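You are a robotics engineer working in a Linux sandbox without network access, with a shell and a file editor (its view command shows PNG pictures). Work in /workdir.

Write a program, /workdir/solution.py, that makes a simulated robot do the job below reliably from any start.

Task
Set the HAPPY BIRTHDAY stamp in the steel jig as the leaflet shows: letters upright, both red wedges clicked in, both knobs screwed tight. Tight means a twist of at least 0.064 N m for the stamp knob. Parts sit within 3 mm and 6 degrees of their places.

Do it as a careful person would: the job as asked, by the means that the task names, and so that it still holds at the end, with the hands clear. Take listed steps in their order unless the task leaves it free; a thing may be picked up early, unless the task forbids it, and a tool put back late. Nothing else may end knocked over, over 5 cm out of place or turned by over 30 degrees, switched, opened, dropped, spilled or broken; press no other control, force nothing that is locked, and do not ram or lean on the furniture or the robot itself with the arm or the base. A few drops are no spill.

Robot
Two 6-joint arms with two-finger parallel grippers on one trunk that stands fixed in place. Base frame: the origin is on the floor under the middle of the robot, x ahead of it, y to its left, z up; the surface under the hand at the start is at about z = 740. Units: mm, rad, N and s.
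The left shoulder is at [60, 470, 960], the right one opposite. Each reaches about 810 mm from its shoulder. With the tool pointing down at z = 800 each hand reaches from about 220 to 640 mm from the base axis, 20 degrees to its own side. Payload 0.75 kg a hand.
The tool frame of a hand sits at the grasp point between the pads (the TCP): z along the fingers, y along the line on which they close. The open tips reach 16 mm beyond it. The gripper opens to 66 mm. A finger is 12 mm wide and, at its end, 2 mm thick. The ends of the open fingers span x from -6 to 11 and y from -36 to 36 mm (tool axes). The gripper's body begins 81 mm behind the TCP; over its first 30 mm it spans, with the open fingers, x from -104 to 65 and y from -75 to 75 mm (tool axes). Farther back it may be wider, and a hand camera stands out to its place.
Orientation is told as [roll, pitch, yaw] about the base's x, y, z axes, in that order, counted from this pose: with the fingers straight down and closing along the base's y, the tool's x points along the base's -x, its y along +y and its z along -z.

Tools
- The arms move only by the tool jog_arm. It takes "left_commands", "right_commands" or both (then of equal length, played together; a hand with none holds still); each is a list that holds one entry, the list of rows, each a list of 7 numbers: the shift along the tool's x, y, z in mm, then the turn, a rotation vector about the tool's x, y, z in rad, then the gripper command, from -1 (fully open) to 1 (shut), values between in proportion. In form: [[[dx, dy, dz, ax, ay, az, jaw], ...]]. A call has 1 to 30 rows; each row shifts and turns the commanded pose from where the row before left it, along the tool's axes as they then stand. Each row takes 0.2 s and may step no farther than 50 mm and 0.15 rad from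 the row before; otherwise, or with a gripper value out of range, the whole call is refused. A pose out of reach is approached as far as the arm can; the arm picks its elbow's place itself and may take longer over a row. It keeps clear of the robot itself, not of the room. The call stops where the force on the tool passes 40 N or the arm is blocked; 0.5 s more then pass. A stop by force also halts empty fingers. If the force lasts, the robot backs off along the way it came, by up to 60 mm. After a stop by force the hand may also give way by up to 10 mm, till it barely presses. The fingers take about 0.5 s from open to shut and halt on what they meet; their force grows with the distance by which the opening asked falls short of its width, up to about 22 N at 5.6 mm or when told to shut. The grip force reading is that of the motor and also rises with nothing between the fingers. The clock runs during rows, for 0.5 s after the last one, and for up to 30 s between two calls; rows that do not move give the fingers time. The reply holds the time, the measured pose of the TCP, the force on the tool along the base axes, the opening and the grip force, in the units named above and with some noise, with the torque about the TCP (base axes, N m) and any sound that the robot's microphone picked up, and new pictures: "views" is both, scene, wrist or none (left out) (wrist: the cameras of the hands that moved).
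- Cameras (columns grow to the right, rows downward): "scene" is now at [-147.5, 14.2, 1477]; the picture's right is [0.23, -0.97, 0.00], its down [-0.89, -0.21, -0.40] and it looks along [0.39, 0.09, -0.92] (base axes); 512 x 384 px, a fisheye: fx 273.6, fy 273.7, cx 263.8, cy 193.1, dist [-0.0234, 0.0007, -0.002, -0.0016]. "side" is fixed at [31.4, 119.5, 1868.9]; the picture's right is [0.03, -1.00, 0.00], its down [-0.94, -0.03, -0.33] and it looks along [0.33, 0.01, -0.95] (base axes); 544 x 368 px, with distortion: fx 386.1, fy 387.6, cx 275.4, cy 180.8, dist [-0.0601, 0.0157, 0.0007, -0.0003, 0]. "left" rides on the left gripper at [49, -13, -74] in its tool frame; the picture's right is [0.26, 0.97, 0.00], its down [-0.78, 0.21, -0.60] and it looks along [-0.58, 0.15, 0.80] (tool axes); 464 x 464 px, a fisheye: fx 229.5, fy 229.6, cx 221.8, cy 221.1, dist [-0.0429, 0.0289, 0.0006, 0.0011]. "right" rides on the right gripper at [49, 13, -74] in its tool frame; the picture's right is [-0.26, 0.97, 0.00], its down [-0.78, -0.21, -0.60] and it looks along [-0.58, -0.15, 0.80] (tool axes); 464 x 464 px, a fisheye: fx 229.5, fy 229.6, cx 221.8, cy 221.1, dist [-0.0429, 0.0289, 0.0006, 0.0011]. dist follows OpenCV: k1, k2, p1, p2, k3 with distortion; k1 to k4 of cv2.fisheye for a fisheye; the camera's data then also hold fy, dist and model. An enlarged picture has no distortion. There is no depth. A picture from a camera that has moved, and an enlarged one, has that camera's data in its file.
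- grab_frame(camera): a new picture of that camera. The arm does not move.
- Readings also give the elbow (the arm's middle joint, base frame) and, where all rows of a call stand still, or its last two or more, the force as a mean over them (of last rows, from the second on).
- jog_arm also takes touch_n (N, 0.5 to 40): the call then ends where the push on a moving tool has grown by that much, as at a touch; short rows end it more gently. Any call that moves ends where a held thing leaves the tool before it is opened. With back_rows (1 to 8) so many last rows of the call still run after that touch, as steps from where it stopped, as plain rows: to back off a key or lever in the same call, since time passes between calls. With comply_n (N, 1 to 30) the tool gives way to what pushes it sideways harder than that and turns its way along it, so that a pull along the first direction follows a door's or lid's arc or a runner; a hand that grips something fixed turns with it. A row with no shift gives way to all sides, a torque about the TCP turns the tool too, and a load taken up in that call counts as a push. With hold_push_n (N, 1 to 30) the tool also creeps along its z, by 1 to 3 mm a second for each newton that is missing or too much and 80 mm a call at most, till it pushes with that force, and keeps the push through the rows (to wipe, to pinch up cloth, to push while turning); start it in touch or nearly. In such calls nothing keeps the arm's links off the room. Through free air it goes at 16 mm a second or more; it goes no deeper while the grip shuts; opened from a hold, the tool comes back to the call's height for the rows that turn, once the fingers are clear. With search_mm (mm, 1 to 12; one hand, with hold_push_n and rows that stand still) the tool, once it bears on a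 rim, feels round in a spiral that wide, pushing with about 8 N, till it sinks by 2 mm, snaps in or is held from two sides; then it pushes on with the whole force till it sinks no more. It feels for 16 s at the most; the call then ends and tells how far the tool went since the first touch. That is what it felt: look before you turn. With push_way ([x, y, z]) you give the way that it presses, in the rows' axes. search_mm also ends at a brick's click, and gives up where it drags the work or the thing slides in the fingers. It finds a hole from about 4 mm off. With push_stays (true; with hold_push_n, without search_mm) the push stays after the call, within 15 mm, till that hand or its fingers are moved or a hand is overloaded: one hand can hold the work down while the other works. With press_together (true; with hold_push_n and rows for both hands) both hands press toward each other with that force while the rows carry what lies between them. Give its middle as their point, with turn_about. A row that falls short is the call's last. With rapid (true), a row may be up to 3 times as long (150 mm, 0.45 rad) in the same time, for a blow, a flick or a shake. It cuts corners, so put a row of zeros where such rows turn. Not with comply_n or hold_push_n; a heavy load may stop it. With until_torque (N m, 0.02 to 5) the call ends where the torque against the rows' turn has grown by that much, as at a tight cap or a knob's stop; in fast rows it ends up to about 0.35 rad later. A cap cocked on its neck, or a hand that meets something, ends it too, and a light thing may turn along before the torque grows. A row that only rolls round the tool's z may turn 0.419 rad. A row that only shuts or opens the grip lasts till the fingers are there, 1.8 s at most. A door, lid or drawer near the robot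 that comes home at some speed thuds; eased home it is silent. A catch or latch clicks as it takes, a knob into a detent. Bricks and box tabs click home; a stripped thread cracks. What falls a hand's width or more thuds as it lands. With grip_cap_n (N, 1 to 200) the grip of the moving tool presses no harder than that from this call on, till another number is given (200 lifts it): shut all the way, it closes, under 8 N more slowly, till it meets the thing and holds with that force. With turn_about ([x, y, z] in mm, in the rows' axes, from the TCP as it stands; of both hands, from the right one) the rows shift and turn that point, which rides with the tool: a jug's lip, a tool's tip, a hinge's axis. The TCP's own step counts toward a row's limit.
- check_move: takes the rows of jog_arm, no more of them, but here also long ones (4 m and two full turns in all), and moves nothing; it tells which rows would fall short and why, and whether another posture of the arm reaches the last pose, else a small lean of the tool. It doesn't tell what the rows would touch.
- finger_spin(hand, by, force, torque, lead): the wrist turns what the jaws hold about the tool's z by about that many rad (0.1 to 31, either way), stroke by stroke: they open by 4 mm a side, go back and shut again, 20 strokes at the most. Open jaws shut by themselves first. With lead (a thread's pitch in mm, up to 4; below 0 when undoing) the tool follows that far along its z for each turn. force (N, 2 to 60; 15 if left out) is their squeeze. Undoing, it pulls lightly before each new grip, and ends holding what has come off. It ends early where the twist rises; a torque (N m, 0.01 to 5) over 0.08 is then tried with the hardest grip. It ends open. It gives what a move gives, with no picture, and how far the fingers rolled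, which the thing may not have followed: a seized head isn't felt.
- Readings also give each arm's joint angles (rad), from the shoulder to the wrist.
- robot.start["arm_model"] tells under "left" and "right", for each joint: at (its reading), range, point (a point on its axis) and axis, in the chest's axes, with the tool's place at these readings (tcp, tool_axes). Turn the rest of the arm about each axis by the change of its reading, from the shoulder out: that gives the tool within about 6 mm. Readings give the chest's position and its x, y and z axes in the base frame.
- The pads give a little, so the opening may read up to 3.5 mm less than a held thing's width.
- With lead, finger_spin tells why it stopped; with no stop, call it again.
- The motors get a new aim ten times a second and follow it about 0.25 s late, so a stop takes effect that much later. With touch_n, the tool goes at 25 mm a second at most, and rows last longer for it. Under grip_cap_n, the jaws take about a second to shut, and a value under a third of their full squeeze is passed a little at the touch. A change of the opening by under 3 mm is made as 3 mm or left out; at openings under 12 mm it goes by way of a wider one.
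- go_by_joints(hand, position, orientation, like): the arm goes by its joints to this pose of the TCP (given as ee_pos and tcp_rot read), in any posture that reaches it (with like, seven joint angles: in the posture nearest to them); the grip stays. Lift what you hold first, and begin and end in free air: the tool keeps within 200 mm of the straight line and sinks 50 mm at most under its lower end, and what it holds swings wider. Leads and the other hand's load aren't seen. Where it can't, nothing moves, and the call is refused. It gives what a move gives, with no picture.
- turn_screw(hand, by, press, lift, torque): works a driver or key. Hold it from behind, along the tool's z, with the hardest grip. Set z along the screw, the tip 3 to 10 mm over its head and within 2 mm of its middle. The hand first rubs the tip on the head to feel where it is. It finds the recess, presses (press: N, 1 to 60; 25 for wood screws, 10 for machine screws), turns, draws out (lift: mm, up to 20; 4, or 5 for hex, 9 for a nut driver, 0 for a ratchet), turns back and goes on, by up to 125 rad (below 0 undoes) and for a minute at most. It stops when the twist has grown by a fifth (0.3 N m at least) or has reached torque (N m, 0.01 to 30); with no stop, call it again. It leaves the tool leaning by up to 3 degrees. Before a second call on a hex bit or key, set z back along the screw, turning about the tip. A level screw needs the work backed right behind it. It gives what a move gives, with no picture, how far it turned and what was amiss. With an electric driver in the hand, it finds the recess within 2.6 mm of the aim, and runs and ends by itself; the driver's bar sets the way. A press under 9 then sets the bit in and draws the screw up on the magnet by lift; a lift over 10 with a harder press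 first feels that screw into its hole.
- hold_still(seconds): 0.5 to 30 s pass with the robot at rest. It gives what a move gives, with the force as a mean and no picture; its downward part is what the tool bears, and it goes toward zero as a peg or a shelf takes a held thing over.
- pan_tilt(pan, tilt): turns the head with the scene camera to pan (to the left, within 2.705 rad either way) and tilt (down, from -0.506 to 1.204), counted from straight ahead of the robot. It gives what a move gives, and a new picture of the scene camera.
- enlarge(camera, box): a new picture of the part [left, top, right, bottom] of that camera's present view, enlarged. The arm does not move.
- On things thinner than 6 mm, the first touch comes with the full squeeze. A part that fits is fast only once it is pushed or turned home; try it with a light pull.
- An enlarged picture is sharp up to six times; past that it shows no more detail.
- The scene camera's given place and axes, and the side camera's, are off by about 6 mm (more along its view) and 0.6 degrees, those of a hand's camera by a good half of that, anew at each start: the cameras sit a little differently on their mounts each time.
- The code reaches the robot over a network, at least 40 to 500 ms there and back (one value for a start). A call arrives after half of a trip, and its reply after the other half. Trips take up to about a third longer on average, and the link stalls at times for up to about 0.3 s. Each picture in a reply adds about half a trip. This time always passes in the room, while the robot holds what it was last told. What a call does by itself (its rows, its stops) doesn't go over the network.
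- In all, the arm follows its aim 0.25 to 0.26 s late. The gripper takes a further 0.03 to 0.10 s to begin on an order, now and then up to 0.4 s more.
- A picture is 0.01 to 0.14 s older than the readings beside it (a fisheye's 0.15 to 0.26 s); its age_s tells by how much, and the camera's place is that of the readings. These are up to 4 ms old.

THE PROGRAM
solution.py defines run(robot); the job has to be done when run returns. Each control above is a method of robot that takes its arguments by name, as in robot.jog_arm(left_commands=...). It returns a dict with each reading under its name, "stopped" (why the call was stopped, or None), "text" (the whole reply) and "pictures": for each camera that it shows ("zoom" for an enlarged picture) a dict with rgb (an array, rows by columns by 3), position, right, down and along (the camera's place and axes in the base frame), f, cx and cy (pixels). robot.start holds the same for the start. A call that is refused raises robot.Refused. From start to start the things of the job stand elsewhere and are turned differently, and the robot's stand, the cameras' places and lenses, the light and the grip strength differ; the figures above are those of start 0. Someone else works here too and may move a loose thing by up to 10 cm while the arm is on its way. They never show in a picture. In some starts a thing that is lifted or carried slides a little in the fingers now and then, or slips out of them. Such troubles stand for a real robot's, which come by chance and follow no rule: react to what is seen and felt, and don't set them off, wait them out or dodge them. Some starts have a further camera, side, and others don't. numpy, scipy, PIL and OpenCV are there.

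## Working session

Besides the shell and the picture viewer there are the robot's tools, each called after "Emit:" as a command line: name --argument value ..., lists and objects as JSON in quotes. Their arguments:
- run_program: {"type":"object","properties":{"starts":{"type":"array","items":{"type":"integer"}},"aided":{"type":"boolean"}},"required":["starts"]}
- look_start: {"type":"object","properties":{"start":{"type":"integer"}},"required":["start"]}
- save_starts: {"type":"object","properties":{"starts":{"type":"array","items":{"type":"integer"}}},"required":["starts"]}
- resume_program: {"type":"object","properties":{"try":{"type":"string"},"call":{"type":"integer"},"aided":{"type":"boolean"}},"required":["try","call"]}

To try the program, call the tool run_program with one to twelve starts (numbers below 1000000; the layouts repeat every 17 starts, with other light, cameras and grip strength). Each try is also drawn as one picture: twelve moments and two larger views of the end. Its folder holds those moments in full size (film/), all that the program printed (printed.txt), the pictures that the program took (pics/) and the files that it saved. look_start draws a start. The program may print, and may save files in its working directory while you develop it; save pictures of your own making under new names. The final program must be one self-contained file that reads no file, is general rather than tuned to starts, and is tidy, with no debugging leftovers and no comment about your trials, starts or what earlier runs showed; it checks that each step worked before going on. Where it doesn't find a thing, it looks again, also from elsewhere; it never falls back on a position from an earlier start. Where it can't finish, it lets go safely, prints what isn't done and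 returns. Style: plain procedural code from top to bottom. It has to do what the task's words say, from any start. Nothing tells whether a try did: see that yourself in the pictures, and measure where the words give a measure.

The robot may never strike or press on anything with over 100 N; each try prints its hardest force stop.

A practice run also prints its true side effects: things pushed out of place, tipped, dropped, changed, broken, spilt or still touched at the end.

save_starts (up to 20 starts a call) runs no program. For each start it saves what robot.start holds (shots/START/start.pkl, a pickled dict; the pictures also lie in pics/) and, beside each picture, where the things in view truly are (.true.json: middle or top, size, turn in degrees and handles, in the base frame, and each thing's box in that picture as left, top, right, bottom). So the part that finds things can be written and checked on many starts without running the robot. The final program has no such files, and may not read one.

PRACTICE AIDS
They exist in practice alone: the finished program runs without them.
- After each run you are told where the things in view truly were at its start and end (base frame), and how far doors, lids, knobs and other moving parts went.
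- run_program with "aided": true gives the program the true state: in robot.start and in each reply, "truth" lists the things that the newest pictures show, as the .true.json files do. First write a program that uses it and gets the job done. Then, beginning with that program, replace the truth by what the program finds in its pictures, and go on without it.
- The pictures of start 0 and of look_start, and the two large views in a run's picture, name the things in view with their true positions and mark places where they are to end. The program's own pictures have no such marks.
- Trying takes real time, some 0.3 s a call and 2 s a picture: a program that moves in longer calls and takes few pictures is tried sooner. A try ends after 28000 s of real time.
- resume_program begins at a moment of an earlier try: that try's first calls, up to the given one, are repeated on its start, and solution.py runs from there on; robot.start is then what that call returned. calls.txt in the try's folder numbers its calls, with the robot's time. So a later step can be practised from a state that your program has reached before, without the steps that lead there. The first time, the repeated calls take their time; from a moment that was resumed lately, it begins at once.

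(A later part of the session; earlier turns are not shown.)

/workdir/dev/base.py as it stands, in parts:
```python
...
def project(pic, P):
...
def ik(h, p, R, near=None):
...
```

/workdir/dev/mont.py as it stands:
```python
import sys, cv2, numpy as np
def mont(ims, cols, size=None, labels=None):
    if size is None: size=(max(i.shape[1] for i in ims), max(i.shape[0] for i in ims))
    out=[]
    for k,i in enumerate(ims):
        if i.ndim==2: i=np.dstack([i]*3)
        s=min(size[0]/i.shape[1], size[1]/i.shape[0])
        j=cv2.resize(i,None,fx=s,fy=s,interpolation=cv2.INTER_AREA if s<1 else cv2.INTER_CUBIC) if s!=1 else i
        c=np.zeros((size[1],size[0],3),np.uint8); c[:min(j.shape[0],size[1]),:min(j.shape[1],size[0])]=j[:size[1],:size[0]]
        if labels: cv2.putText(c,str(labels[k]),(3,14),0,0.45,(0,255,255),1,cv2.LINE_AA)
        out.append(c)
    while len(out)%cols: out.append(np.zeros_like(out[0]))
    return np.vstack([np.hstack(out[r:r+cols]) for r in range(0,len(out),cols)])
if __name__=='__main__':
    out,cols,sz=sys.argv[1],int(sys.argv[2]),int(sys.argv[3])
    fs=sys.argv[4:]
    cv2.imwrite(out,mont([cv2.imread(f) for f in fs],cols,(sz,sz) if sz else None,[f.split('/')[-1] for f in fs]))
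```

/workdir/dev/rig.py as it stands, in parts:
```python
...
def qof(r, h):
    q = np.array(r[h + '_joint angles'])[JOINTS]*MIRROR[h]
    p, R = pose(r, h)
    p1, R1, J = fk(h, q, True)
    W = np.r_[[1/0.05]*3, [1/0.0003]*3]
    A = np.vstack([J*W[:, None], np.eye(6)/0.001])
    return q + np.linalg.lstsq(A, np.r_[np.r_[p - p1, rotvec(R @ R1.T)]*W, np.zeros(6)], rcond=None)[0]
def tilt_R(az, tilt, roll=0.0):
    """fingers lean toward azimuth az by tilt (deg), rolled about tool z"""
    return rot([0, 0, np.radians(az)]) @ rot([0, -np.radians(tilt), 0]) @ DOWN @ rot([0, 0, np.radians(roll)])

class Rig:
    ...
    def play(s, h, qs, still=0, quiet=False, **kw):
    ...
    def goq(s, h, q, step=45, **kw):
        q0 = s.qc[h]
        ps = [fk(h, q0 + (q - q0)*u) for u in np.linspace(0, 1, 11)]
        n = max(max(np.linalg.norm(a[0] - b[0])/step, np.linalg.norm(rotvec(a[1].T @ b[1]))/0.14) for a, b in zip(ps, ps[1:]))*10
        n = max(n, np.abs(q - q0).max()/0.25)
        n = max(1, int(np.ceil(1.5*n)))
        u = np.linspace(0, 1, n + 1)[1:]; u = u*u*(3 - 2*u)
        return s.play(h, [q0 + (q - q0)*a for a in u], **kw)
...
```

Emit:
run_program --starts '[26,27,28,29,30,31,32,33]' --aided true

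```text
start 26: the program ran to its end; ended at 34 s after 28 calls; force stops 0; side effects: none; picture: runs/009_start26/film.png
truly, at the start (base frame, mm): stamp frame middle [630.0, -318.0, 754.0], turned -86.0 degrees; flower stamp middle [653.0, 30.0, 758.0], turned -113.0 degrees; letter h stamp middle [362.0, -306.0, 758.0], turned 66.0 degrees; letter a stamp middle [742.0, -389.0, 758.0], turned -27.0 degrees; letter p stamp middle [412.0, 42.0, 758.0], turned -111.0 degrees; letter p stamp middle [523.0, 417.0, 758.0], turned 38.0 degrees; letter y stamp middle [456.0, 404.0, 758.0], turned -94.0 degrees; flower stamp middle [543.0, -309.0, 758.0], turned 45.0 degrees; letter b stamp middle [590.0, 32.0, 758.0], turned 102.0 degrees; letter i stamp middle [272.0, 342.0, 758.0], turned -104.0 degrees; letter r stamp middle [346.0, 239.0, 758.0], turned 178.0 degrees; letter t stamp middle [545.0, 312.0, 758.0], turned 87.0 degrees; letter h stamp middle [592.0, 206.0, 758.0], turned -155.0 degrees; letter d stamp middle [758.0, 275.0, 758.0], turned 171.0 degrees; letter a stamp middle [393.0, -383.0, 758.0], turned 105.0 degrees; letter y stamp middle [391.0, 92.0, 758.0], turned -59.0 degrees
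truly, at the end (base frame, mm): stamp frame middle [630.0, -318.0, 754.0], turned -86.0 degrees; flower stamp middle [653.0, 30.0, 758.0], turned -113.0 degrees; letter h stamp middle [362.0, -306.0, 758.0], turned 66.0 degrees; letter a stamp middle [742.0, -389.0, 758.0], turned -27.0 degrees; letter p stamp middle [412.0, 42.0, 758.0], turned -111.0 degrees; letter p stamp middle [523.0, 417.0, 758.0], turned 38.0 degrees; letter y stamp middle [456.0, 404.0, 758.0], turned -94.0 degrees; flower stamp middle [543.0, -309.0, 758.0], turned 45.0 degrees; letter b stamp middle [590.0, 32.0, 758.0], turned 102.0 degrees; letter i stamp middle [272.0, 342.0, 758.0], turned -104.0 degrees; letter r stamp middle [346.0, 239.0, 758.0], turned 178.0 degrees; letter t stamp middle [545.0, 312.0, 758.0], turned 87.0 degrees; letter h stamp middle [592.0, 206.0, 758.0], turned -155.0 degrees; letter d stamp middle [758.0, 275.0, 758.0], turned 171.0 degrees; letter a stamp middle [393.0, -383.0, 758.0], turned 105.0 degrees; letter y stamp middle [391.0, 92.0, 758.0], turned -59.0 degrees

start 27: the program ran to its end; ended at 31 s after 28 calls; force stops 0; side effects: none; picture: runs/009_start27/film.png
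truly, at the start (base frame, mm): stamp frame middle [573.0, -237.0, 754.0], turned -90.0 degrees; flower stamp middle [266.0, 183.0, 758.0], turned -179.0 degrees; letter h stamp middle [382.0, -35.0, 758.0], turned 119.0 degrees; letter a stamp middle [546.0, -405.0, 758.0], turned 134.0 degrees; letter p stamp middle [621.0, 151.0, 758.0], turned -122.0 degrees; letter p stamp middle [599.0, 293.0, 758.0], turned -178.0 degrees; letter y stamp middle [374.0, 72.0, 758.0], turned 36.0 degrees; flower stamp middle [523.0, 36.0, 758.0], turned -70.0 degrees; letter b stamp middle [253.0, -274.0, 758.0], turned 177.0 degrees; letter i stamp middle [571.0, 123.0, 758.0], turned 8.0 degrees; letter r stamp middle [556.0, 353.0, 758.0], turned -80.0 degrees; letter t stamp middle [612.0, 349.0, 758.0], turned -16.0 degrees; letter h stamp middle [588.0, -90.0, 758.0], turned 101.0 degrees; letter d stamp middle [329.0, 148.0, 758.0], turned -35.0 degrees; letter a stamp middle [374.0, -403.0, 758.0], turned 19.0 degrees; letter y stamp middle [472.0, -212.0, 758.0], turned 118.0 degrees
truly, at the end (base frame, mm): stamp frame middle [573.0, -237.0, 754.0], turned -90.0 degrees; flower stamp middle [266.0, 183.0, 758.0], turned -179.0 degrees; letter h stamp middle [382.0, -35.0, 758.0], turned 119.0 degrees; letter a stamp middle [546.0, -405.0, 758.0], turned 134.0 degrees; letter p stamp middle [621.0, 151.0, 758.0], turned -122.0 degrees; letter p stamp middle [599.0, 293.0, 758.0], turned -178.0 degrees; letter y stamp middle [374.0, 72.0, 758.0], turned 36.0 degrees; flower stamp middle [523.0, 36.0, 758.0], turned -70.0 degrees; letter b stamp middle [253.0, -274.0, 758.0], turned 177.0 degrees; letter i stamp middle [571.0, 123.0, 758.0], turned 8.0 degrees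; letter r stamp middle [556.0, 353.0, 758.0], turned -80.0 degrees; letter t stamp middle [612.0, 349.0, 758.0], turned -16.0 degrees; letter h stamp middle [588.0, -90.0, 758.0], turned 101.0 degrees; letter d stamp middle [329.0, 148.0, 758.0], turned -35.0 degrees; letter a stamp middle [374.0, -403.0, 758.0], turned 19.0 degrees; letter y stamp middle [472.0, -212.0, 758.0], turned 118.0 degrees

start 28: the program ran to its end; ended at 36 s after 28 calls; force stops 0; side effects: none; picture: runs/009_start28/film.png
truly, at the start (base frame, mm): stamp frame middle [688.0, -412.0, 754.0], turned 34.0 degrees; flower stamp middle [605.0, -51.0, 758.0], turned 96.0 degrees; letter h stamp middle [428.0, -342.0, 758.0], turned -165.0 degrees; letter a stamp middle [495.0, -430.0, 758.0], turned 76.0 degrees; letter p stamp middle [578.0, 218.0, 758.0], turned -76.0 degrees; letter p stamp middle [409.0, -114.0, 758.0], turned 36.0 degrees; letter y stamp middle [569.0, -3.0, 758.0], turned 156.0 degrees; flower stamp middle [656.0, -270.0, 758.0], turned 85.0 degrees; letter b stamp middle [421.0, -394.0, 758.0], turned -125.0 degrees; letter i stamp middle [356.0, 6.0, 758.0], turned -23.0 degrees; letter r stamp middle [541.0, 355.0, 758.0], turned 137.0 degrees; letter t stamp middle [347.0, 198.0, 758.0], turned 60.0 degrees; letter h stamp middle [647.0, 109.0, 758.0], turned 127.0 degrees; letter d stamp middle [623.0, -10.0, 758.0], turned -142.0 degrees; letter a stamp middle [621.0, -161.0, 758.0], turned -29.0 degrees; letter y stamp middle [621.0, 280.0, 758.0], turned 39.0 degrees
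truly, at the end (base frame, mm): stamp frame middle [688.0, -412.0, 754.0], turned 34.0 degrees; flower stamp middle [605.0, -51.0, 758.0], turned 96.0 degrees; letter h stamp middle [428.0, -342.0, 758.0], turned -165.0 degrees; letter a stamp middle [495.0, -430.0, 758.0], turned 76.0 degrees; letter p stamp middle [578.0, 218.0, 758.0], turned -76.0 degrees; letter p stamp middle [409.0, -114.0, 758.0], turned 36.0 degrees; letter y stamp middle [569.0, -3.0, 758.0], turned 156.0 degrees; flower stamp middle [656.0, -270.0, 758.0], turned 85.0 degrees; letter b stamp middle [421.0, -394.0, 758.0], turned -125.0 degrees; letter i stamp middle [356.0, 6.0, 758.0], turned -23.0 degrees; letter r stamp middle [541.0, 355.0, 758.0], turned 137.0 degrees; letter t stamp middle [347.0, 198.0, 758.0], turned 60.0 degrees; letter h stamp middle [647.0, 109.0, 758.0], turned 127.0 degrees; letter d stamp middle [623.0, -10.0, 758.0], turned -142.0 degrees; letter a stamp middle [621.0, -161.0, 758.0], turned -29.0 degrees; letter y stamp middle [621.0, 280.0, 758.0], turned 39.0 degrees

start 29: the program ran to its end; ended at 33 s after 28 calls; force stops 0; side effects: none; picture: runs/009_start29/film.png
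truly, at the start (base frame, mm): stamp frame middle [301.0, -78.0, 754.0], turned 110.0 degrees; flower stamp middle [364.0, 226.0, 758.0], turned -90.0 degrees; letter h stamp middle [552.0, -128.0, 758.0], turned 3.0 degrees; letter a stamp middle [588.0, -98.0, 758.0], turned -101.0 degrees; letter p stamp middle [449.0, 444.0, 758.0], turned 34.0 degrees; letter p stamp middle [546.0, 385.0, 758.0], turned 95.0 degrees; letter y stamp middle [480.0, 104.0, 758.0], turned 94.0 degrees; flower stamp middle [602.0, 11.0, 758.0], turned -176.0 degrees; letter b stamp middle [467.0, -403.0, 758.0], turned -63.0 degrees; letter i stamp middle [527.0, 58.0, 758.0], turned -170.0 degrees; letter r stamp middle [298.0, 78.0, 758.0], turned -14.0 degrees; letter t stamp middle [619.0, 314.0, 758.0], turned 27.0 degrees; letter h stamp middle [663.0, 339.0, 758.0], turned 143.0 degrees; letter d stamp middle [423.0, 321.0, 758.0], turned 24.0 degrees; letter a stamp middle [422.0, -225.0, 758.0], turned -54.0 degrees; letter y stamp middle [571.0, 61.0, 758.0], turned -86.0 degrees
truly, at the end (base frame, mm): stamp frame middle [301.0, -78.0, 754.0], turned 110.0 degrees; flower stamp middle [364.0, 226.0, 758.0], turned -90.0 degrees; letter h stamp middle [552.0, -128.0, 758.0], turned 3.0 degrees; letter a stamp middle [588.0, -98.0, 758.0], turned -101.0 degrees; letter p stamp middle [449.0, 444.0, 758.0], turned 34.0 degrees; letter p stamp middle [546.0, 385.0, 758.0], turned 95.0 degrees; letter y stamp middle [480.0, 104.0, 758.0], turned 94.0 degrees; flower stamp middle [602.0, 11.0, 758.0], turned -176.0 degrees; letter b stamp middle [467.0, -403.0, 758.0], turned -63.0 degrees; letter i stamp middle [527.0, 58.0, 758.0], turned -170.0 degrees; letter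 r stamp middle [298.0, 78.0, 758.0], turned -14.0 degrees; letter t stamp middle [619.0, 314.0, 758.0], turned 27.0 degrees; letter h stamp middle [663.0, 339.0, 758.0], turned 143.0 degrees; letter d stamp middle [423.0, 321.0, 758.0], turned 24.0 degrees; letter a stamp middle [422.0, -225.0, 758.0], turned -54.0 degrees; letter y stamp middle [571.0, 61.0, 758.0], turned -86.0 degrees

start 30: the program ran to its end; ended at 30 s after 28 calls; force stops 0; side effects: none; picture: runs/009_start30/film.png
truly, at the start (base frame, mm): stamp frame middle [557.0, -285.0, 754.0], turned -107.0 degrees; flower stamp middle [326.0, 247.0, 758.0], turned 2.0 degrees; letter h stamp middle [323.0, -221.0, 758.0], turned 120.0 degrees; letter a stamp middle [300.0, -100.0, 758.0], turned -73.0 degrees; letter p stamp middle [404.0, 163.0, 758.0], turned -145.0 degrees; letter p stamp middle [577.0, 409.0, 758.0], turned 92.0 degrees; letter y stamp middle [638.0, 262.0, 758.0], turned 90.0 degrees; flower stamp middle [552.0, 38.0, 758.0], turned -4.0 degrees; letter b stamp middle [377.0, -287.0, 758.0], turned -38.0 degrees; letter i stamp middle [563.0, 212.0, 758.0], turned -113.0 degrees; letter r stamp middle [378.0, 240.0, 758.0], turned 64.0 degrees; letter t stamp middle [589.0, 269.0, 758.0], turned 82.0 degrees; letter h stamp middle [458.0, 317.0, 758.0], turned 32.0 degrees; letter d stamp middle [327.0, 357.0, 758.0], turned 128.0 degrees; letter a stamp middle [400.0, -391.0, 758.0], turned -64.0 degrees; letter y stamp middle [527.0, 149.0, 758.0], turned 176.0 degrees
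truly, at the end (base frame, mm): stamp frame middle [557.0, -285.0, 754.0], turned -107.0 degrees; flower stamp middle [326.0, 247.0, 758.0], turned 2.0 degrees; letter h stamp middle [323.0, -221.0, 758.0], turned 120.0 degrees; letter a stamp middle [300.0, -100.0, 758.0], turned -73.0 degrees; letter p stamp middle [404.0, 163.0, 758.0], turned -145.0 degrees; letter p stamp middle [577.0, 409.0, 758.0], turned 92.0 degrees; letter y stamp middle [638.0, 262.0, 758.0], turned 90.0 degrees; flower stamp middle [552.0, 38.0, 758.0], turned -4.0 degrees; letter b stamp middle [377.0, -287.0, 758.0], turned -38.0 degrees; letter i stamp middle [563.0, 212.0, 758.0], turned -113.0 degrees; letter r stamp middle [378.0, 240.0, 758.0], turned 64.0 degrees; letter t stamp middle [589.0, 269.0, 758.0], turned 82.0 degrees; letter h stamp middle [458.0, 317.0, 758.0], turned 32.0 degrees; letter d stamp middle [327.0, 357.0, 758.0], turned 128.0 degrees; letter a stamp middle [400.0, -391.0, 758.0], turned -64.0 degrees; letter y stamp middle [527.0, 149.0, 758.0], turned 176.0 degrees

start 31: the program ran to its end; ended at 38 s after 28 calls; force stops 0; side effects: none; picture: runs/009_start31/film.png
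truly, at the start (base frame, mm): stamp frame middle [621.0, -349.0, 754.0], turned -163.0 degrees; flower stamp middle [479.0, 308.0, 758.0], turned -39.0 degrees; letter h stamp middle [382.0, -61.0, 758.0], turned 100.0 degrees; letter a stamp middle [423.0, -472.0, 758.0], turned -163.0 degrees; letter p stamp middle [304.0, 218.0, 758.0], turned -104.0 degrees; letter p stamp middle [661.0, 366.0, 758.0], turned 114.0 degrees; letter y stamp middle [385.0, 102.0, 758.0], turned -50.0 degrees; flower stamp middle [324.0, -95.0, 758.0], turned 135.0 degrees; letter b stamp middle [373.0, 1.0, 758.0], turned 134.0 degrees; letter i stamp middle [368.0, 294.0, 758.0], turned -166.0 degrees; letter r stamp middle [353.0, 227.0, 758.0], turned 135.0 degrees; letter t stamp middle [685.0, 261.0, 758.0], turned 179.0 degrees; letter h stamp middle [605.0, 247.0, 758.0], turned 96.0 degrees; letter d stamp middle [575.0, 192.0, 758.0], turned 78.0 degrees; letter a stamp middle [554.0, 29.0, 758.0], turned 118.0 degrees; letter y stamp middle [433.0, 348.0, 758.0], turned -93.0 degrees
truly, at the end (base frame, mm): stamp frame middle [621.0, -349.0, 754.0], turned -163.0 degrees; flower stamp middle [479.0, 308.0, 758.0], turned -39.0 degrees; letter h stamp middle [382.0, -61.0, 758.0], turned 100.0 degrees; letter a stamp middle [423.0, -472.0, 758.0], turned -163.0 degrees; letter p stamp middle [304.0, 218.0, 758.0], turned -104.0 degrees; letter p stamp middle [661.0, 366.0, 758.0], turned 114.0 degrees; letter y stamp middle [385.0, 102.0, 758.0], turned -50.0 degrees; flower stamp middle [324.0, -95.0, 758.0], turned 135.0 degrees; letter b stamp middle [373.0, 1.0, 758.0], turned 134.0 degrees; letter i stamp middle [368.0, 294.0, 758.0], turned -166.0 degrees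; letter r stamp middle [353.0, 227.0, 758.0], turned 135.0 degrees; letter t stamp middle [685.0, 261.0, 758.0], turned 179.0 degrees; letter h stamp middle [605.0, 247.0, 758.0], turned 96.0 degrees; letter d stamp middle [575.0, 192.0, 758.0], turned 78.0 degrees; letter a stamp middle [554.0, 29.0, 758.0], turned 118.0 degrees; letter y stamp middle [433.0, 348.0, 758.0], turned -93.0 degrees

start 32: the program ran to its end; ended at 34 s after 28 calls; force stops 0; side effects: none; picture: runs/009_start32/film.png
truly, at the start (base frame, mm): stamp frame middle [596.0, -265.0, 754.0], turned -94.0 degrees; flower stamp middle [615.0, 38.0, 758.0], turned -171.0 degrees; letter h stamp middle [473.0, -255.0, 758.0], turned -101.0 degrees; letter a stamp middle [371.0, -66.0, 758.0], turned -31.0 degrees; letter p stamp middle [324.0, 342.0, 758.0], turned -38.0 degrees; letter p stamp middle [369.0, 177.0, 758.0], turned 64.0 degrees; letter y stamp middle [531.0, 414.0, 758.0], turned -92.0 degrees; flower stamp middle [346.0, -150.0, 758.0], turned 104.0 degrees; letter b stamp middle [520.0, 9.0, 758.0], turned 106.0 degrees; letter i stamp middle [335.0, 254.0, 758.0], turned 65.0 degrees; letter r stamp middle [548.0, 351.0, 758.0], turned 94.0 degrees; letter t stamp middle [603.0, -112.0, 758.0], turned -61.0 degrees; letter h stamp middle [379.0, 64.0, 758.0], turned 164.0 degrees; letter d stamp middle [444.0, 329.0, 758.0], turned -7.0 degrees; letter a stamp middle [586.0, -13.0, 758.0], turned -34.0 degrees; letter y stamp middle [490.0, 259.0, 758.0], turned -82.0 degrees
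truly, at the end (base frame, mm): stamp frame middle [596.0, -265.0, 754.0], turned -94.0 degrees; flower stamp middle [615.0, 38.0, 758.0], turned -171.0 degrees; letter h stamp middle [473.0, -255.0, 758.0], turned -101.0 degrees; letter a stamp middle [371.0, -66.0, 758.0], turned -31.0 degrees; letter p stamp middle [324.0, 342.0, 758.0], turned -38.0 degrees; letter p stamp middle [369.0, 177.0, 758.0], turned 64.0 degrees; letter y stamp middle [531.0, 414.0, 758.0], turned -92.0 degrees; flower stamp middle [346.0, -150.0, 758.0], turned 104.0 degrees; letter b stamp middle [520.0, 9.0, 758.0], turned 106.0 degrees; letter i stamp middle [335.0, 254.0, 758.0], turned 65.0 degrees; letter r stamp middle [548.0, 351.0, 758.0], turned 94.0 degrees; letter t stamp middle [603.0, -112.0, 758.0], turned -61.0 degrees; letter h stamp middle [379.0, 64.0, 758.0], turned 164.0 degrees; letter d stamp middle [444.0, 329.0, 758.0], turned -7.0 degrees; letter a stamp middle [586.0, -13.0, 758.0], turned -34.0 degrees; letter y stamp middle [490.0, 259.0, 758.0], turned -82.0 degrees

start 33: the program ran to its end; ended at 29 s after 28 calls; force stops 0; side effects: none; picture: runs/009_start33/film.png
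truly, at the start (base frame, mm): stamp frame middle [712.0, -343.0, 754.0], turned -163.0 degrees; flower stamp middle [586.0, 55.0, 758.0], turned 127.0 degrees; letter h stamp middle [296.0, -411.0, 758.0], turned -103.0 degrees; letter a stamp middle [449.0, -240.0, 758.0], turned 47.0 degrees; letter p stamp middle [511.0, 318.0, 758.0], turned 47.0 degrees; letter p stamp middle [591.0, 145.0, 758.0], turned 16.0 degrees; letter y stamp middle [381.0, 217.0, 758.0], turned -141.0 degrees; flower stamp middle [578.0, -69.0, 758.0], turned -90.0 degrees; letter b stamp middle [420.0, -96.0, 758.0], turned 131.0 degrees; letter i stamp middle [588.0, -9.0, 758.0], turned 107.0 degrees; letter r stamp middle [657.0, 130.0, 758.0], turned -120.0 degrees; letter t stamp middle [562.0, 215.0, 758.0], turned 25.0 degrees; letter h stamp middle [485.0, 113.0, 758.0], turned -118.0 degrees; letter d stamp middle [685.0, 252.0, 758.0], turned -154.0 degrees; letter a stamp middle [457.0, -401.0, 758.0], turned 128.0 degrees; letter y stamp middle [601.0, -137.0, 758.0], turned -69.0 degrees
truly, at the end (base frame, mm): stamp frame middle [712.0, -343.0, 754.0], turned -163.0 degrees; flower stamp middle [586.0, 55.0, 758.0], turned 127.0 degrees; letter h stamp middle [296.0, -411.0, 758.0], turned -103.0 degrees; letter a stamp middle [449.0, -240.0, 758.0], turned 47.0 degrees; letter p stamp middle [511.0, 318.0, 758.0], turned 47.0 degrees; letter p stamp middle [591.0, 145.0, 758.0], turned 16.0 degrees; letter y stamp middle [381.0, 217.0, 758.0], turned -141.0 degrees; flower stamp middle [578.0, -69.0, 758.0], turned -90.0 degrees; letter b stamp middle [420.0, -96.0, 758.0], turned 131.0 degrees; letter i stamp middle [588.0, -9.0, 758.0], turned 107.0 degrees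; letter r stamp middle [657.0, 130.0, 758.0], turned -120.0 degrees; letter t stamp middle [562.0, 215.0, 758.0], turned 25.0 degrees; letter h stamp middle [485.0, 113.0, 758.0], turned -118.0 degrees; letter d stamp middle [685.0, 252.0, 758.0], turned -154.0 degrees; letter a stamp middle [457.0, -401.0, 758.0], turned 128.0 degrees; letter y stamp middle [601.0, -137.0, 758.0], turned -69.0 degrees
```

```bash
cd /workdir && cat > dev/v1.py <<'E'
import sys; sys.path.insert(0,'dev')
from glyph import *
from mont import mont
import glob
def load(s):
    return pickle.load(open(glob.glob(f'runs/00[89]_start{s}/log.pkl')[0],'rb'))
def mosaic(tiles,z,res=1.0):
    X,Y=np.meshgrid(np.arange(900,170,-res),np.arange(620,-680,-res),indexing='ij')
    P=np.stack([X,Y,0*X+z],-1); out=np.zeros(X.shape+(3,),np.uint8); best=np.zeros(X.shape)
    for t in tiles:
        uv=project(t,P).astype(np.float32); H,W=t['rgb'].shape[:2]
        m=np.minimum(np.minimum(uv[...,0],W-1-uv[...,0]),np.minimum(uv[...,1],H-1-uv[...,1]))
        if t.get('model')=='fisheye': m=m*0+0.01
        im=cv2.remap(t['rgb'],uv[...,0],uv[...,1],cv2.INTER_LINEAR)
        k=m>best; out[k]=im[k]; best[k]=m[k]
    return out
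if __name__=='__main__':
    ims=[]
    for s in range(17,34):
        T,L=load(s)
        tiles=[list(e[3]['pictures'].values())[0] for e in L if e[0]=='pic' and e[2] in('tile','full')]
        print(s,tiles[0]['position'],tiles[0]['f'],tiles[0]['rgb'].shape,[round(t['f']) for t in tiles[1:]])
        ims.append(mosaic(tiles,745,2)[...,::-1])
    cv2.imwrite('pics/a.png',mont(ims[:9],3,labels=range(17,26)))
    cv2.imwrite('pics/b.png',mont(ims[9:],3,labels=range(26,34)))
E
python3 dev/v1.py
```

```text
17 [-126.   -0. 1498.] 273.6 (384, 512, 3) [981, 1082, 979, 1222, 1331, 1220]
18 [-125.9   -0.  1498.1] 273.6 (384, 512, 3) [981, 1072, 979, 1223, 1331, 1222]
19 [-126.1   -0.  1497.9] 273.6 (384, 512, 3) [982, 1082, 981, 1222, 1331, 1220]
20 [-1.2600e+02  1.0000e-01  1.4979e+03] 273.6 (384, 512, 3) [981, 1073, 979, 1222, 1318, 1220]
21 [-1.2620e+02 -1.0000e-01  1.4978e+03] 273.6 (384, 512, 3) [988, 1084, 991, 1222, 1331, 1223]
22 [-1.2600e+02 -2.0000e-01  1.4981e+03] 273.6 (384, 512, 3) [987, 1082, 983, 1233, 1331, 1224]
23 [-1.2610e+02  1.0000e-01  1.4979e+03] 273.6 (384, 512, 3) [982, 1073, 981, 1222, 1331, 1220]
24 [-125.9    0.  1498. ] 273.6 (384, 512, 3) [981, 1073, 979, 1222, 1331, 1220]
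25 [-1.2600e+02 -1.0000e-01  1.4979e+03] 273.6 (384, 512, 3) [981, 1082, 990, 1222, 1328, 1234]
26 [-1.2590e+02  1.0000e-01  1.4981e+03] 273.6 (384, 512, 3) [981, 1073, 979, 1222, 1318, 1222]
27 [-126.    0. 1498.] 273.6 (384, 512, 3) [981, 1073, 979, 1222, 1331, 1220]
28 [-126.   -0. 1498.] 273.6 (384, 512, 3) [981, 1073, 979, 1222, 1331, 1220]
29 [-126.    0. 1498.] 273.6 (384, 512, 3) [981, 1082, 979, 1222, 1331, 1234]
30 [-1.2610e+02  1.0000e-01  1.4978e+03] 273.6 (384, 512, 3) [982, 1074, 981, 1222, 1318, 1220]
31 [-1.2600e+02  1.0000e-01  1.4979e+03] 273.6 (384, 512, 3) [981, 1073, 979, 1222, 1318, 1220]
32 [-126.1    0.  1497.9] 273.6 (384, 512, 3) [981, 1073, 979, 1222, 1318, 1220]
33 [-1.2600e+02  1.0000e-01  1.4979e+03] 273.6 (384, 512, 3) [981, 1073, 979, 1222, 1318, 1220]
```

View /workdir/pics/a.png

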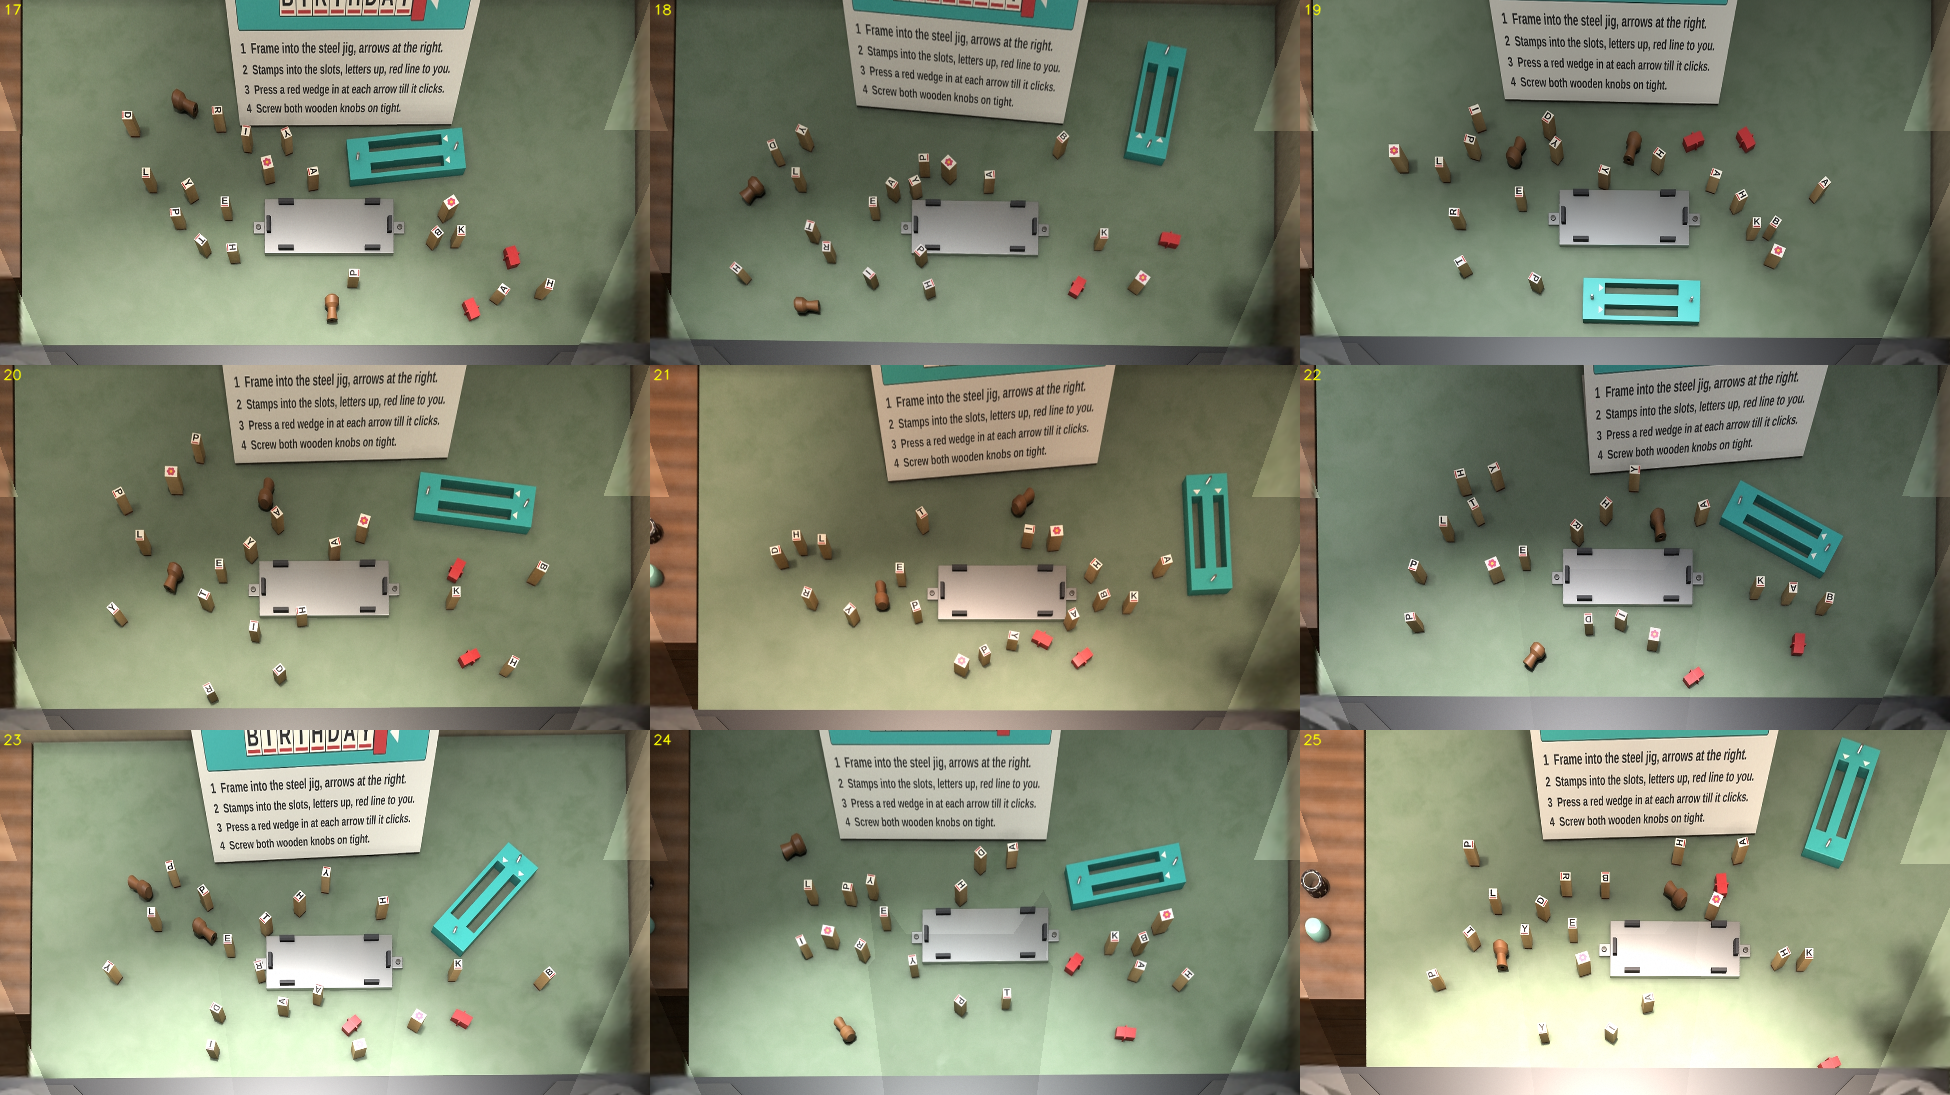

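View /workdir/pics/b.png

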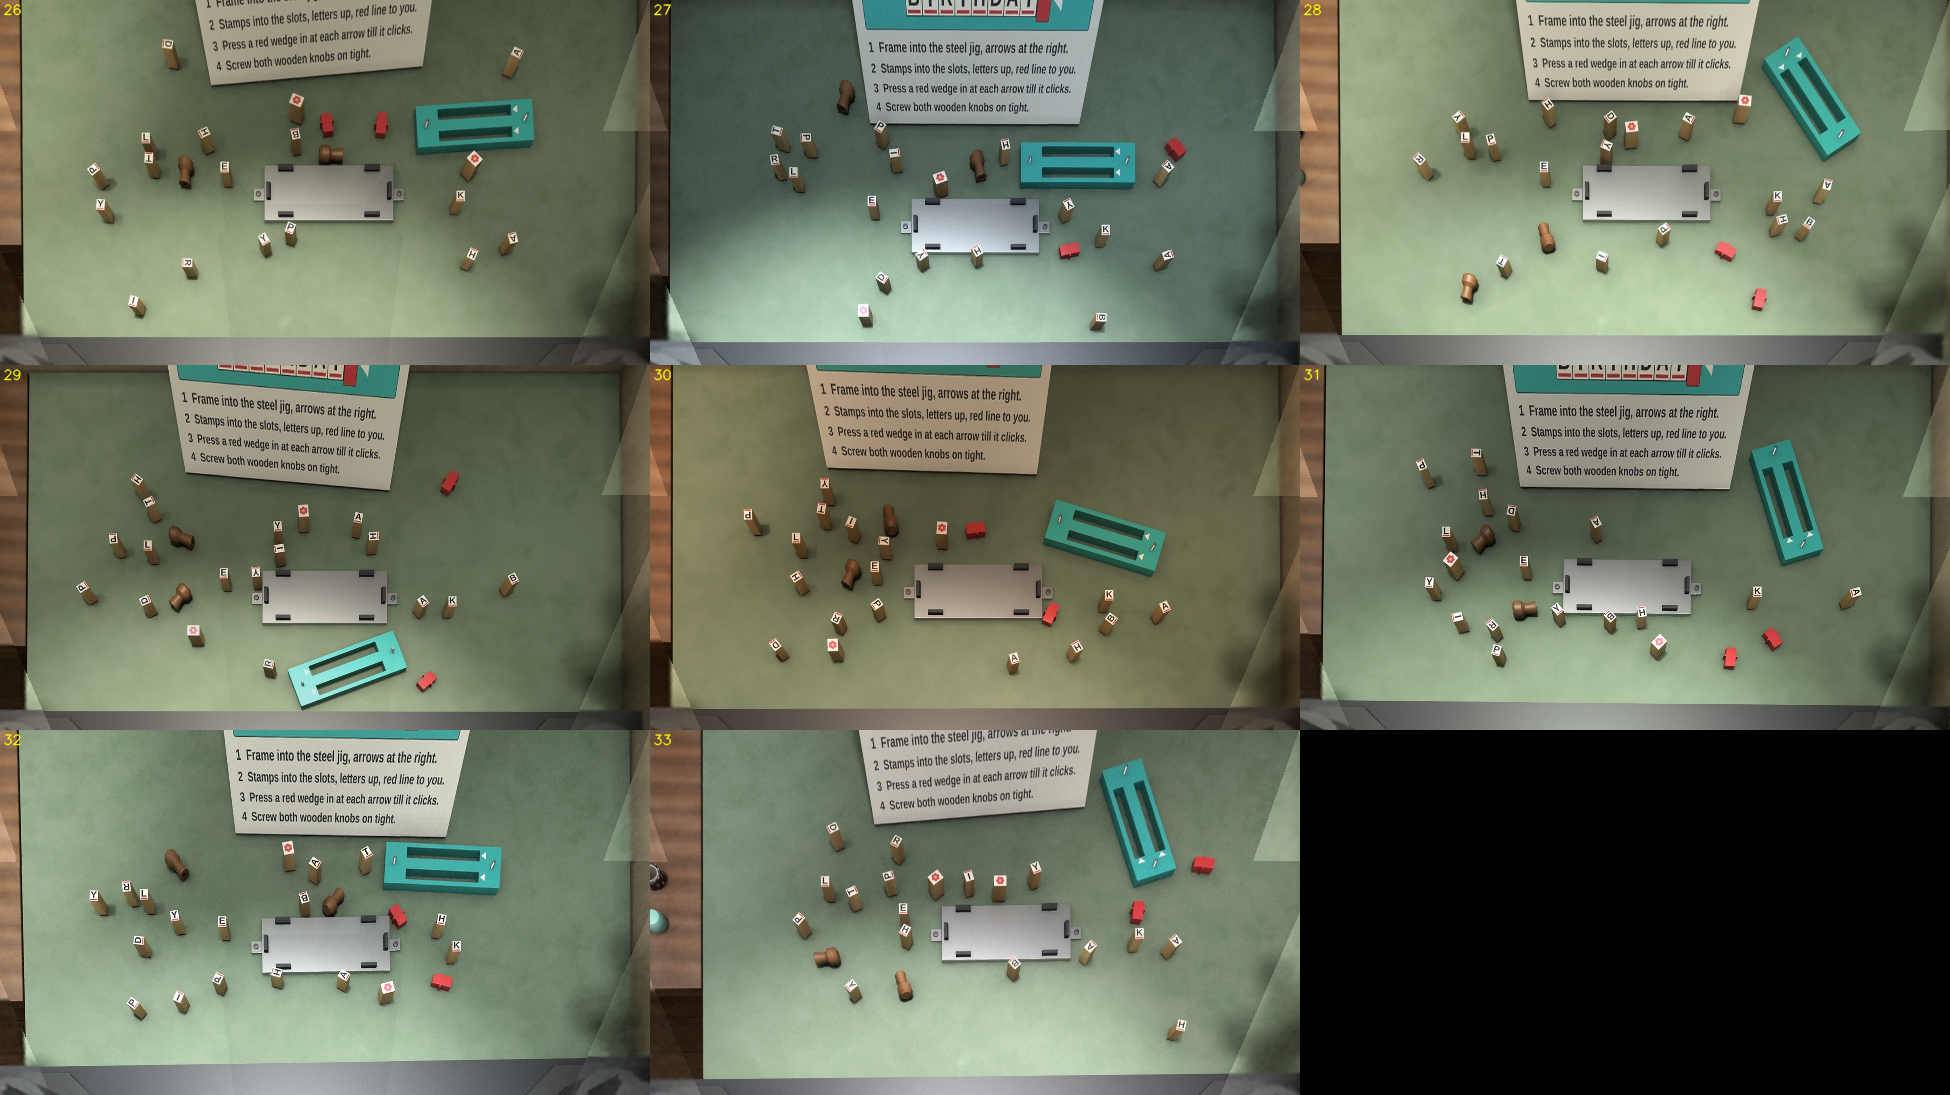

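```bash
cd /workdir && cat > dev/explore7.py <<'E'

def run(robot):
    np.set_printoptions(suppress=True, linewidth=200)
    g = Rig(robot); h = 'right'
    rng = np.random.default_rng(2)
    D = []
    def send(u, n=1, still=0, tag=''):
        q0 = g.qc[h]
        r = g.play(h, [q0 + (u - q0)*(i + 1)/n for i in range(n)], still=still, quiet=True)
        D.append((tag, r['time_s'], u.copy(), qof(r, h), r[h + '_ft_force'], r[h + '_moment']))
        return D[-1][3]
    for p, R in (([470, -90, 850], tilt_R(90, 25)), ([330, -300, 850], tilt_R(20, 0))):
        q = ik(h, np.array(p, float), R)
        g.goq(h, q, quiet=True); send(q, tag='base')
        for i in range(3):
            robot.hold_still(seconds=2); send(q, tag='wait')
        # all joints together: staircase up and down
        step = np.array([1, 3, 2, 2, 2, 2])*1e-3
        u = q.copy()
        for s, n in ((1, 16), (-1, 24), (1, 20)):
            for i in range(n):
                u = u + s*step; send(u, tag='stair')
        for i in range(3):
            robot.hold_still(seconds=2); send(u, tag='wait')
        for i in range(40):
            u = q + rng.uniform(-1, 1, 6)*[0.012, 0.05, 0.03, 0.03, 0.03, 0.03]
            send(u, n=int(rng.choice([1, 2, 5])), tag='rand'); send(u, tag='again')
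    pickle.dump(D, open('log.pkl', 'wb'))
E
cat dev/base.py dev/rig.py dev/explore7.py > solution.py
```

```text
(no output)
```

Emit:
run_program --starts '[3]' --aided true

```text
start 3: the program ran to its end; ended at 331 s after 308 calls; force stops 0; side effects: none; picture: runs/010_start3/film.png
truly, at the start (base frame, mm): stamp frame middle [616.0, -330.0, 754.0], turned -98.0 degrees; flower stamp middle [652.0, 257.0, 758.0], turned 88.0 degrees; letter h stamp middle [289.0, -391.0, 758.0], turned 62.0 degrees; letter a stamp middle [517.0, -53.0, 758.0], turned 14.0 degrees; letter p stamp middle [613.0, 357.0, 758.0], turned -153.0 degrees; letter p stamp middle [714.0, 210.0, 758.0], turned -100.0 degrees; letter y stamp middle [394.0, 368.0, 758.0], turned -47.0 degrees; flower stamp middle [557.0, -108.0, 758.0], turned 162.0 degrees; letter b stamp middle [469.0, -447.0, 758.0], turned 154.0 degrees; letter i stamp middle [360.0, 102.0, 758.0], turned 81.0 degrees; letter r stamp middle [241.0, 188.0, 758.0], turned 118.0 degrees; letter t stamp middle [420.0, 196.0, 758.0], turned -26.0 degrees; letter h stamp middle [388.0, 11.0, 758.0], turned -173.0 degrees; letter d stamp middle [277.0, 55.0, 758.0], turned -139.0 degrees; letter a stamp middle [574.0, 57.0, 758.0], turned 129.0 degrees; letter y stamp middle [517.0, 109.0, 758.0], turned -132.0 degrees
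truly, at the end (base frame, mm): stamp frame middle [616.0, -330.0, 754.0], turned -98.0 degrees; flower stamp middle [652.0, 257.0, 758.0], turned 88.0 degrees; letter h stamp middle [289.0, -391.0, 758.0], turned 62.0 degrees; letter a stamp middle [517.0, -53.0, 758.0], turned 14.0 degrees; letter p stamp middle [613.0, 357.0, 758.0], turned -153.0 degrees; letter p stamp middle [714.0, 210.0, 758.0], turned -100.0 degrees; letter y stamp middle [394.0, 368.0, 758.0], turned -47.0 degrees; flower stamp middle [557.0, -108.0, 758.0], turned 162.0 degrees; letter b stamp middle [469.0, -447.0, 758.0], turned 154.0 degrees; letter i stamp middle [360.0, 102.0, 758.0], turned 81.0 degrees; letter r stamp middle [241.0, 188.0, 758.0], turned 118.0 degrees; letter t stamp middle [420.0, 196.0, 758.0], turned -26.0 degrees; letter h stamp middle [388.0, 11.0, 758.0], turned -173.0 degrees; letter d stamp middle [277.0, 55.0, 758.0], turned -139.0 degrees; letter a stamp middle [574.0, 57.0, 758.0], turned 129.0 degrees; letter y stamp middle [517.0, 109.0, 758.0], turned -132.0 degrees
```

```bash
cd /workdir && python3 -c "import matplotlib; print(matplotlib.__version__)"; cat > dev/plot.py <<'E'
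import cv2, numpy as np
def plot(series,size=(640,300),title=''):
    W,H=size; im=np.full((H,W,3),255,np.uint8)
    xs=np.concatenate([s[0] for s in series]); ys=np.concatenate([s[1] for s in series])
    x0,x1,y0,y1=xs.min(),xs.max()+1e-9,ys.min(),ys.max()+1e-9
    f=lambda x,y:(int(45+(x-x0)/(x1-x0)*(W-55)),int(H-20-(y-y0)/(y1-y0)*(H-40)))
    for y in np.linspace(y0,y1,5): cv2.line(im,f(x0,y),f(x1,y),(225,225,225)); cv2.putText(im,'%.3g'%y,(0,f(x0,y)[1]+4),0,0.4,(0,0,0))
    for x in np.linspace(x0,x1,5): cv2.putText(im,'%.3g'%x,(f(x,y0)[0]-15,H-4),0,0.4,(0,0,0))
    if y0<0<y1: cv2.line(im,f(x0,0),f(x1,0),(150,150,150))
    cols=[(200,0,0),(0,0,220),(0,140,0),(0,140,200),(180,0,180),(0,0,0)]
    for k,s in enumerate(series):
        P=[f(a,b) for a,b in zip(s[0],s[1])]
        for p in P: cv2.circle(im,p,2,cols[k%6],-1)
        if len(s)>2: cv2.polylines(im,[np.array(P)],False,cols[k%6])
    cv2.putText(im,title,(50,13),0,0.45,(0,0,0)); return im
E
cat > dev/v2.py <<'E'
import sys; sys.path.insert(0,'dev')
from base import *
from plot import plot
from mont import mont
import glob
D=pickle.load(open(sorted(glob.glob('runs/*start3/log.pkl'))[-1],'rb'))
n=len(D)//2; ims=[]
for j in range(6):
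    for part in (D[:n],D[n:]):
        S=[d for d in part if d[0] in('base','wait','stair')]
        u=np.array([d[2][j] for d in S]); q=np.array([d[3][j] for d in S]); i=np.arange(len(S))
        ims.append(plot([(i,(u-u[0])*1e3,1),(i,(q-u[0])*1e3,1)],(480,220),f'J{j+1}'))
        S=[d for d in part if d[0] in('rand','again')]
        u=np.array([d[2][j] for d in S]); q=np.array([d[3][j] for d in S])
        dq=(q[2::2]-q[1:-1:2])*1e3
        ims.append(plot([(dq,(u[2::2]-q[2::2])*1e3),(dq,(u[3::2]-q[3::2])*1e3)],(480,220),f'J{j+1} lag vs dq'))
cv2.imwrite('pics/a.png',mont(ims,4))
print([round(d[1],1) for d in D[:12]])
E
python3 dev/v2.py
```

```text
[5.5, 9.1, 12.6, 16.1, 16.9, 17.8, 18.7, 19.6, 20.4, 21.3, 22.2, 23.1]Traceback (most recent call last):
  File "<string>", line 1, in <module>
    import matplotlib; print(matplotlib.__version__)
    ^^^^^^^^^^^^^^^^^
ModuleNotFoundError: No module named 'matplotlib'
```

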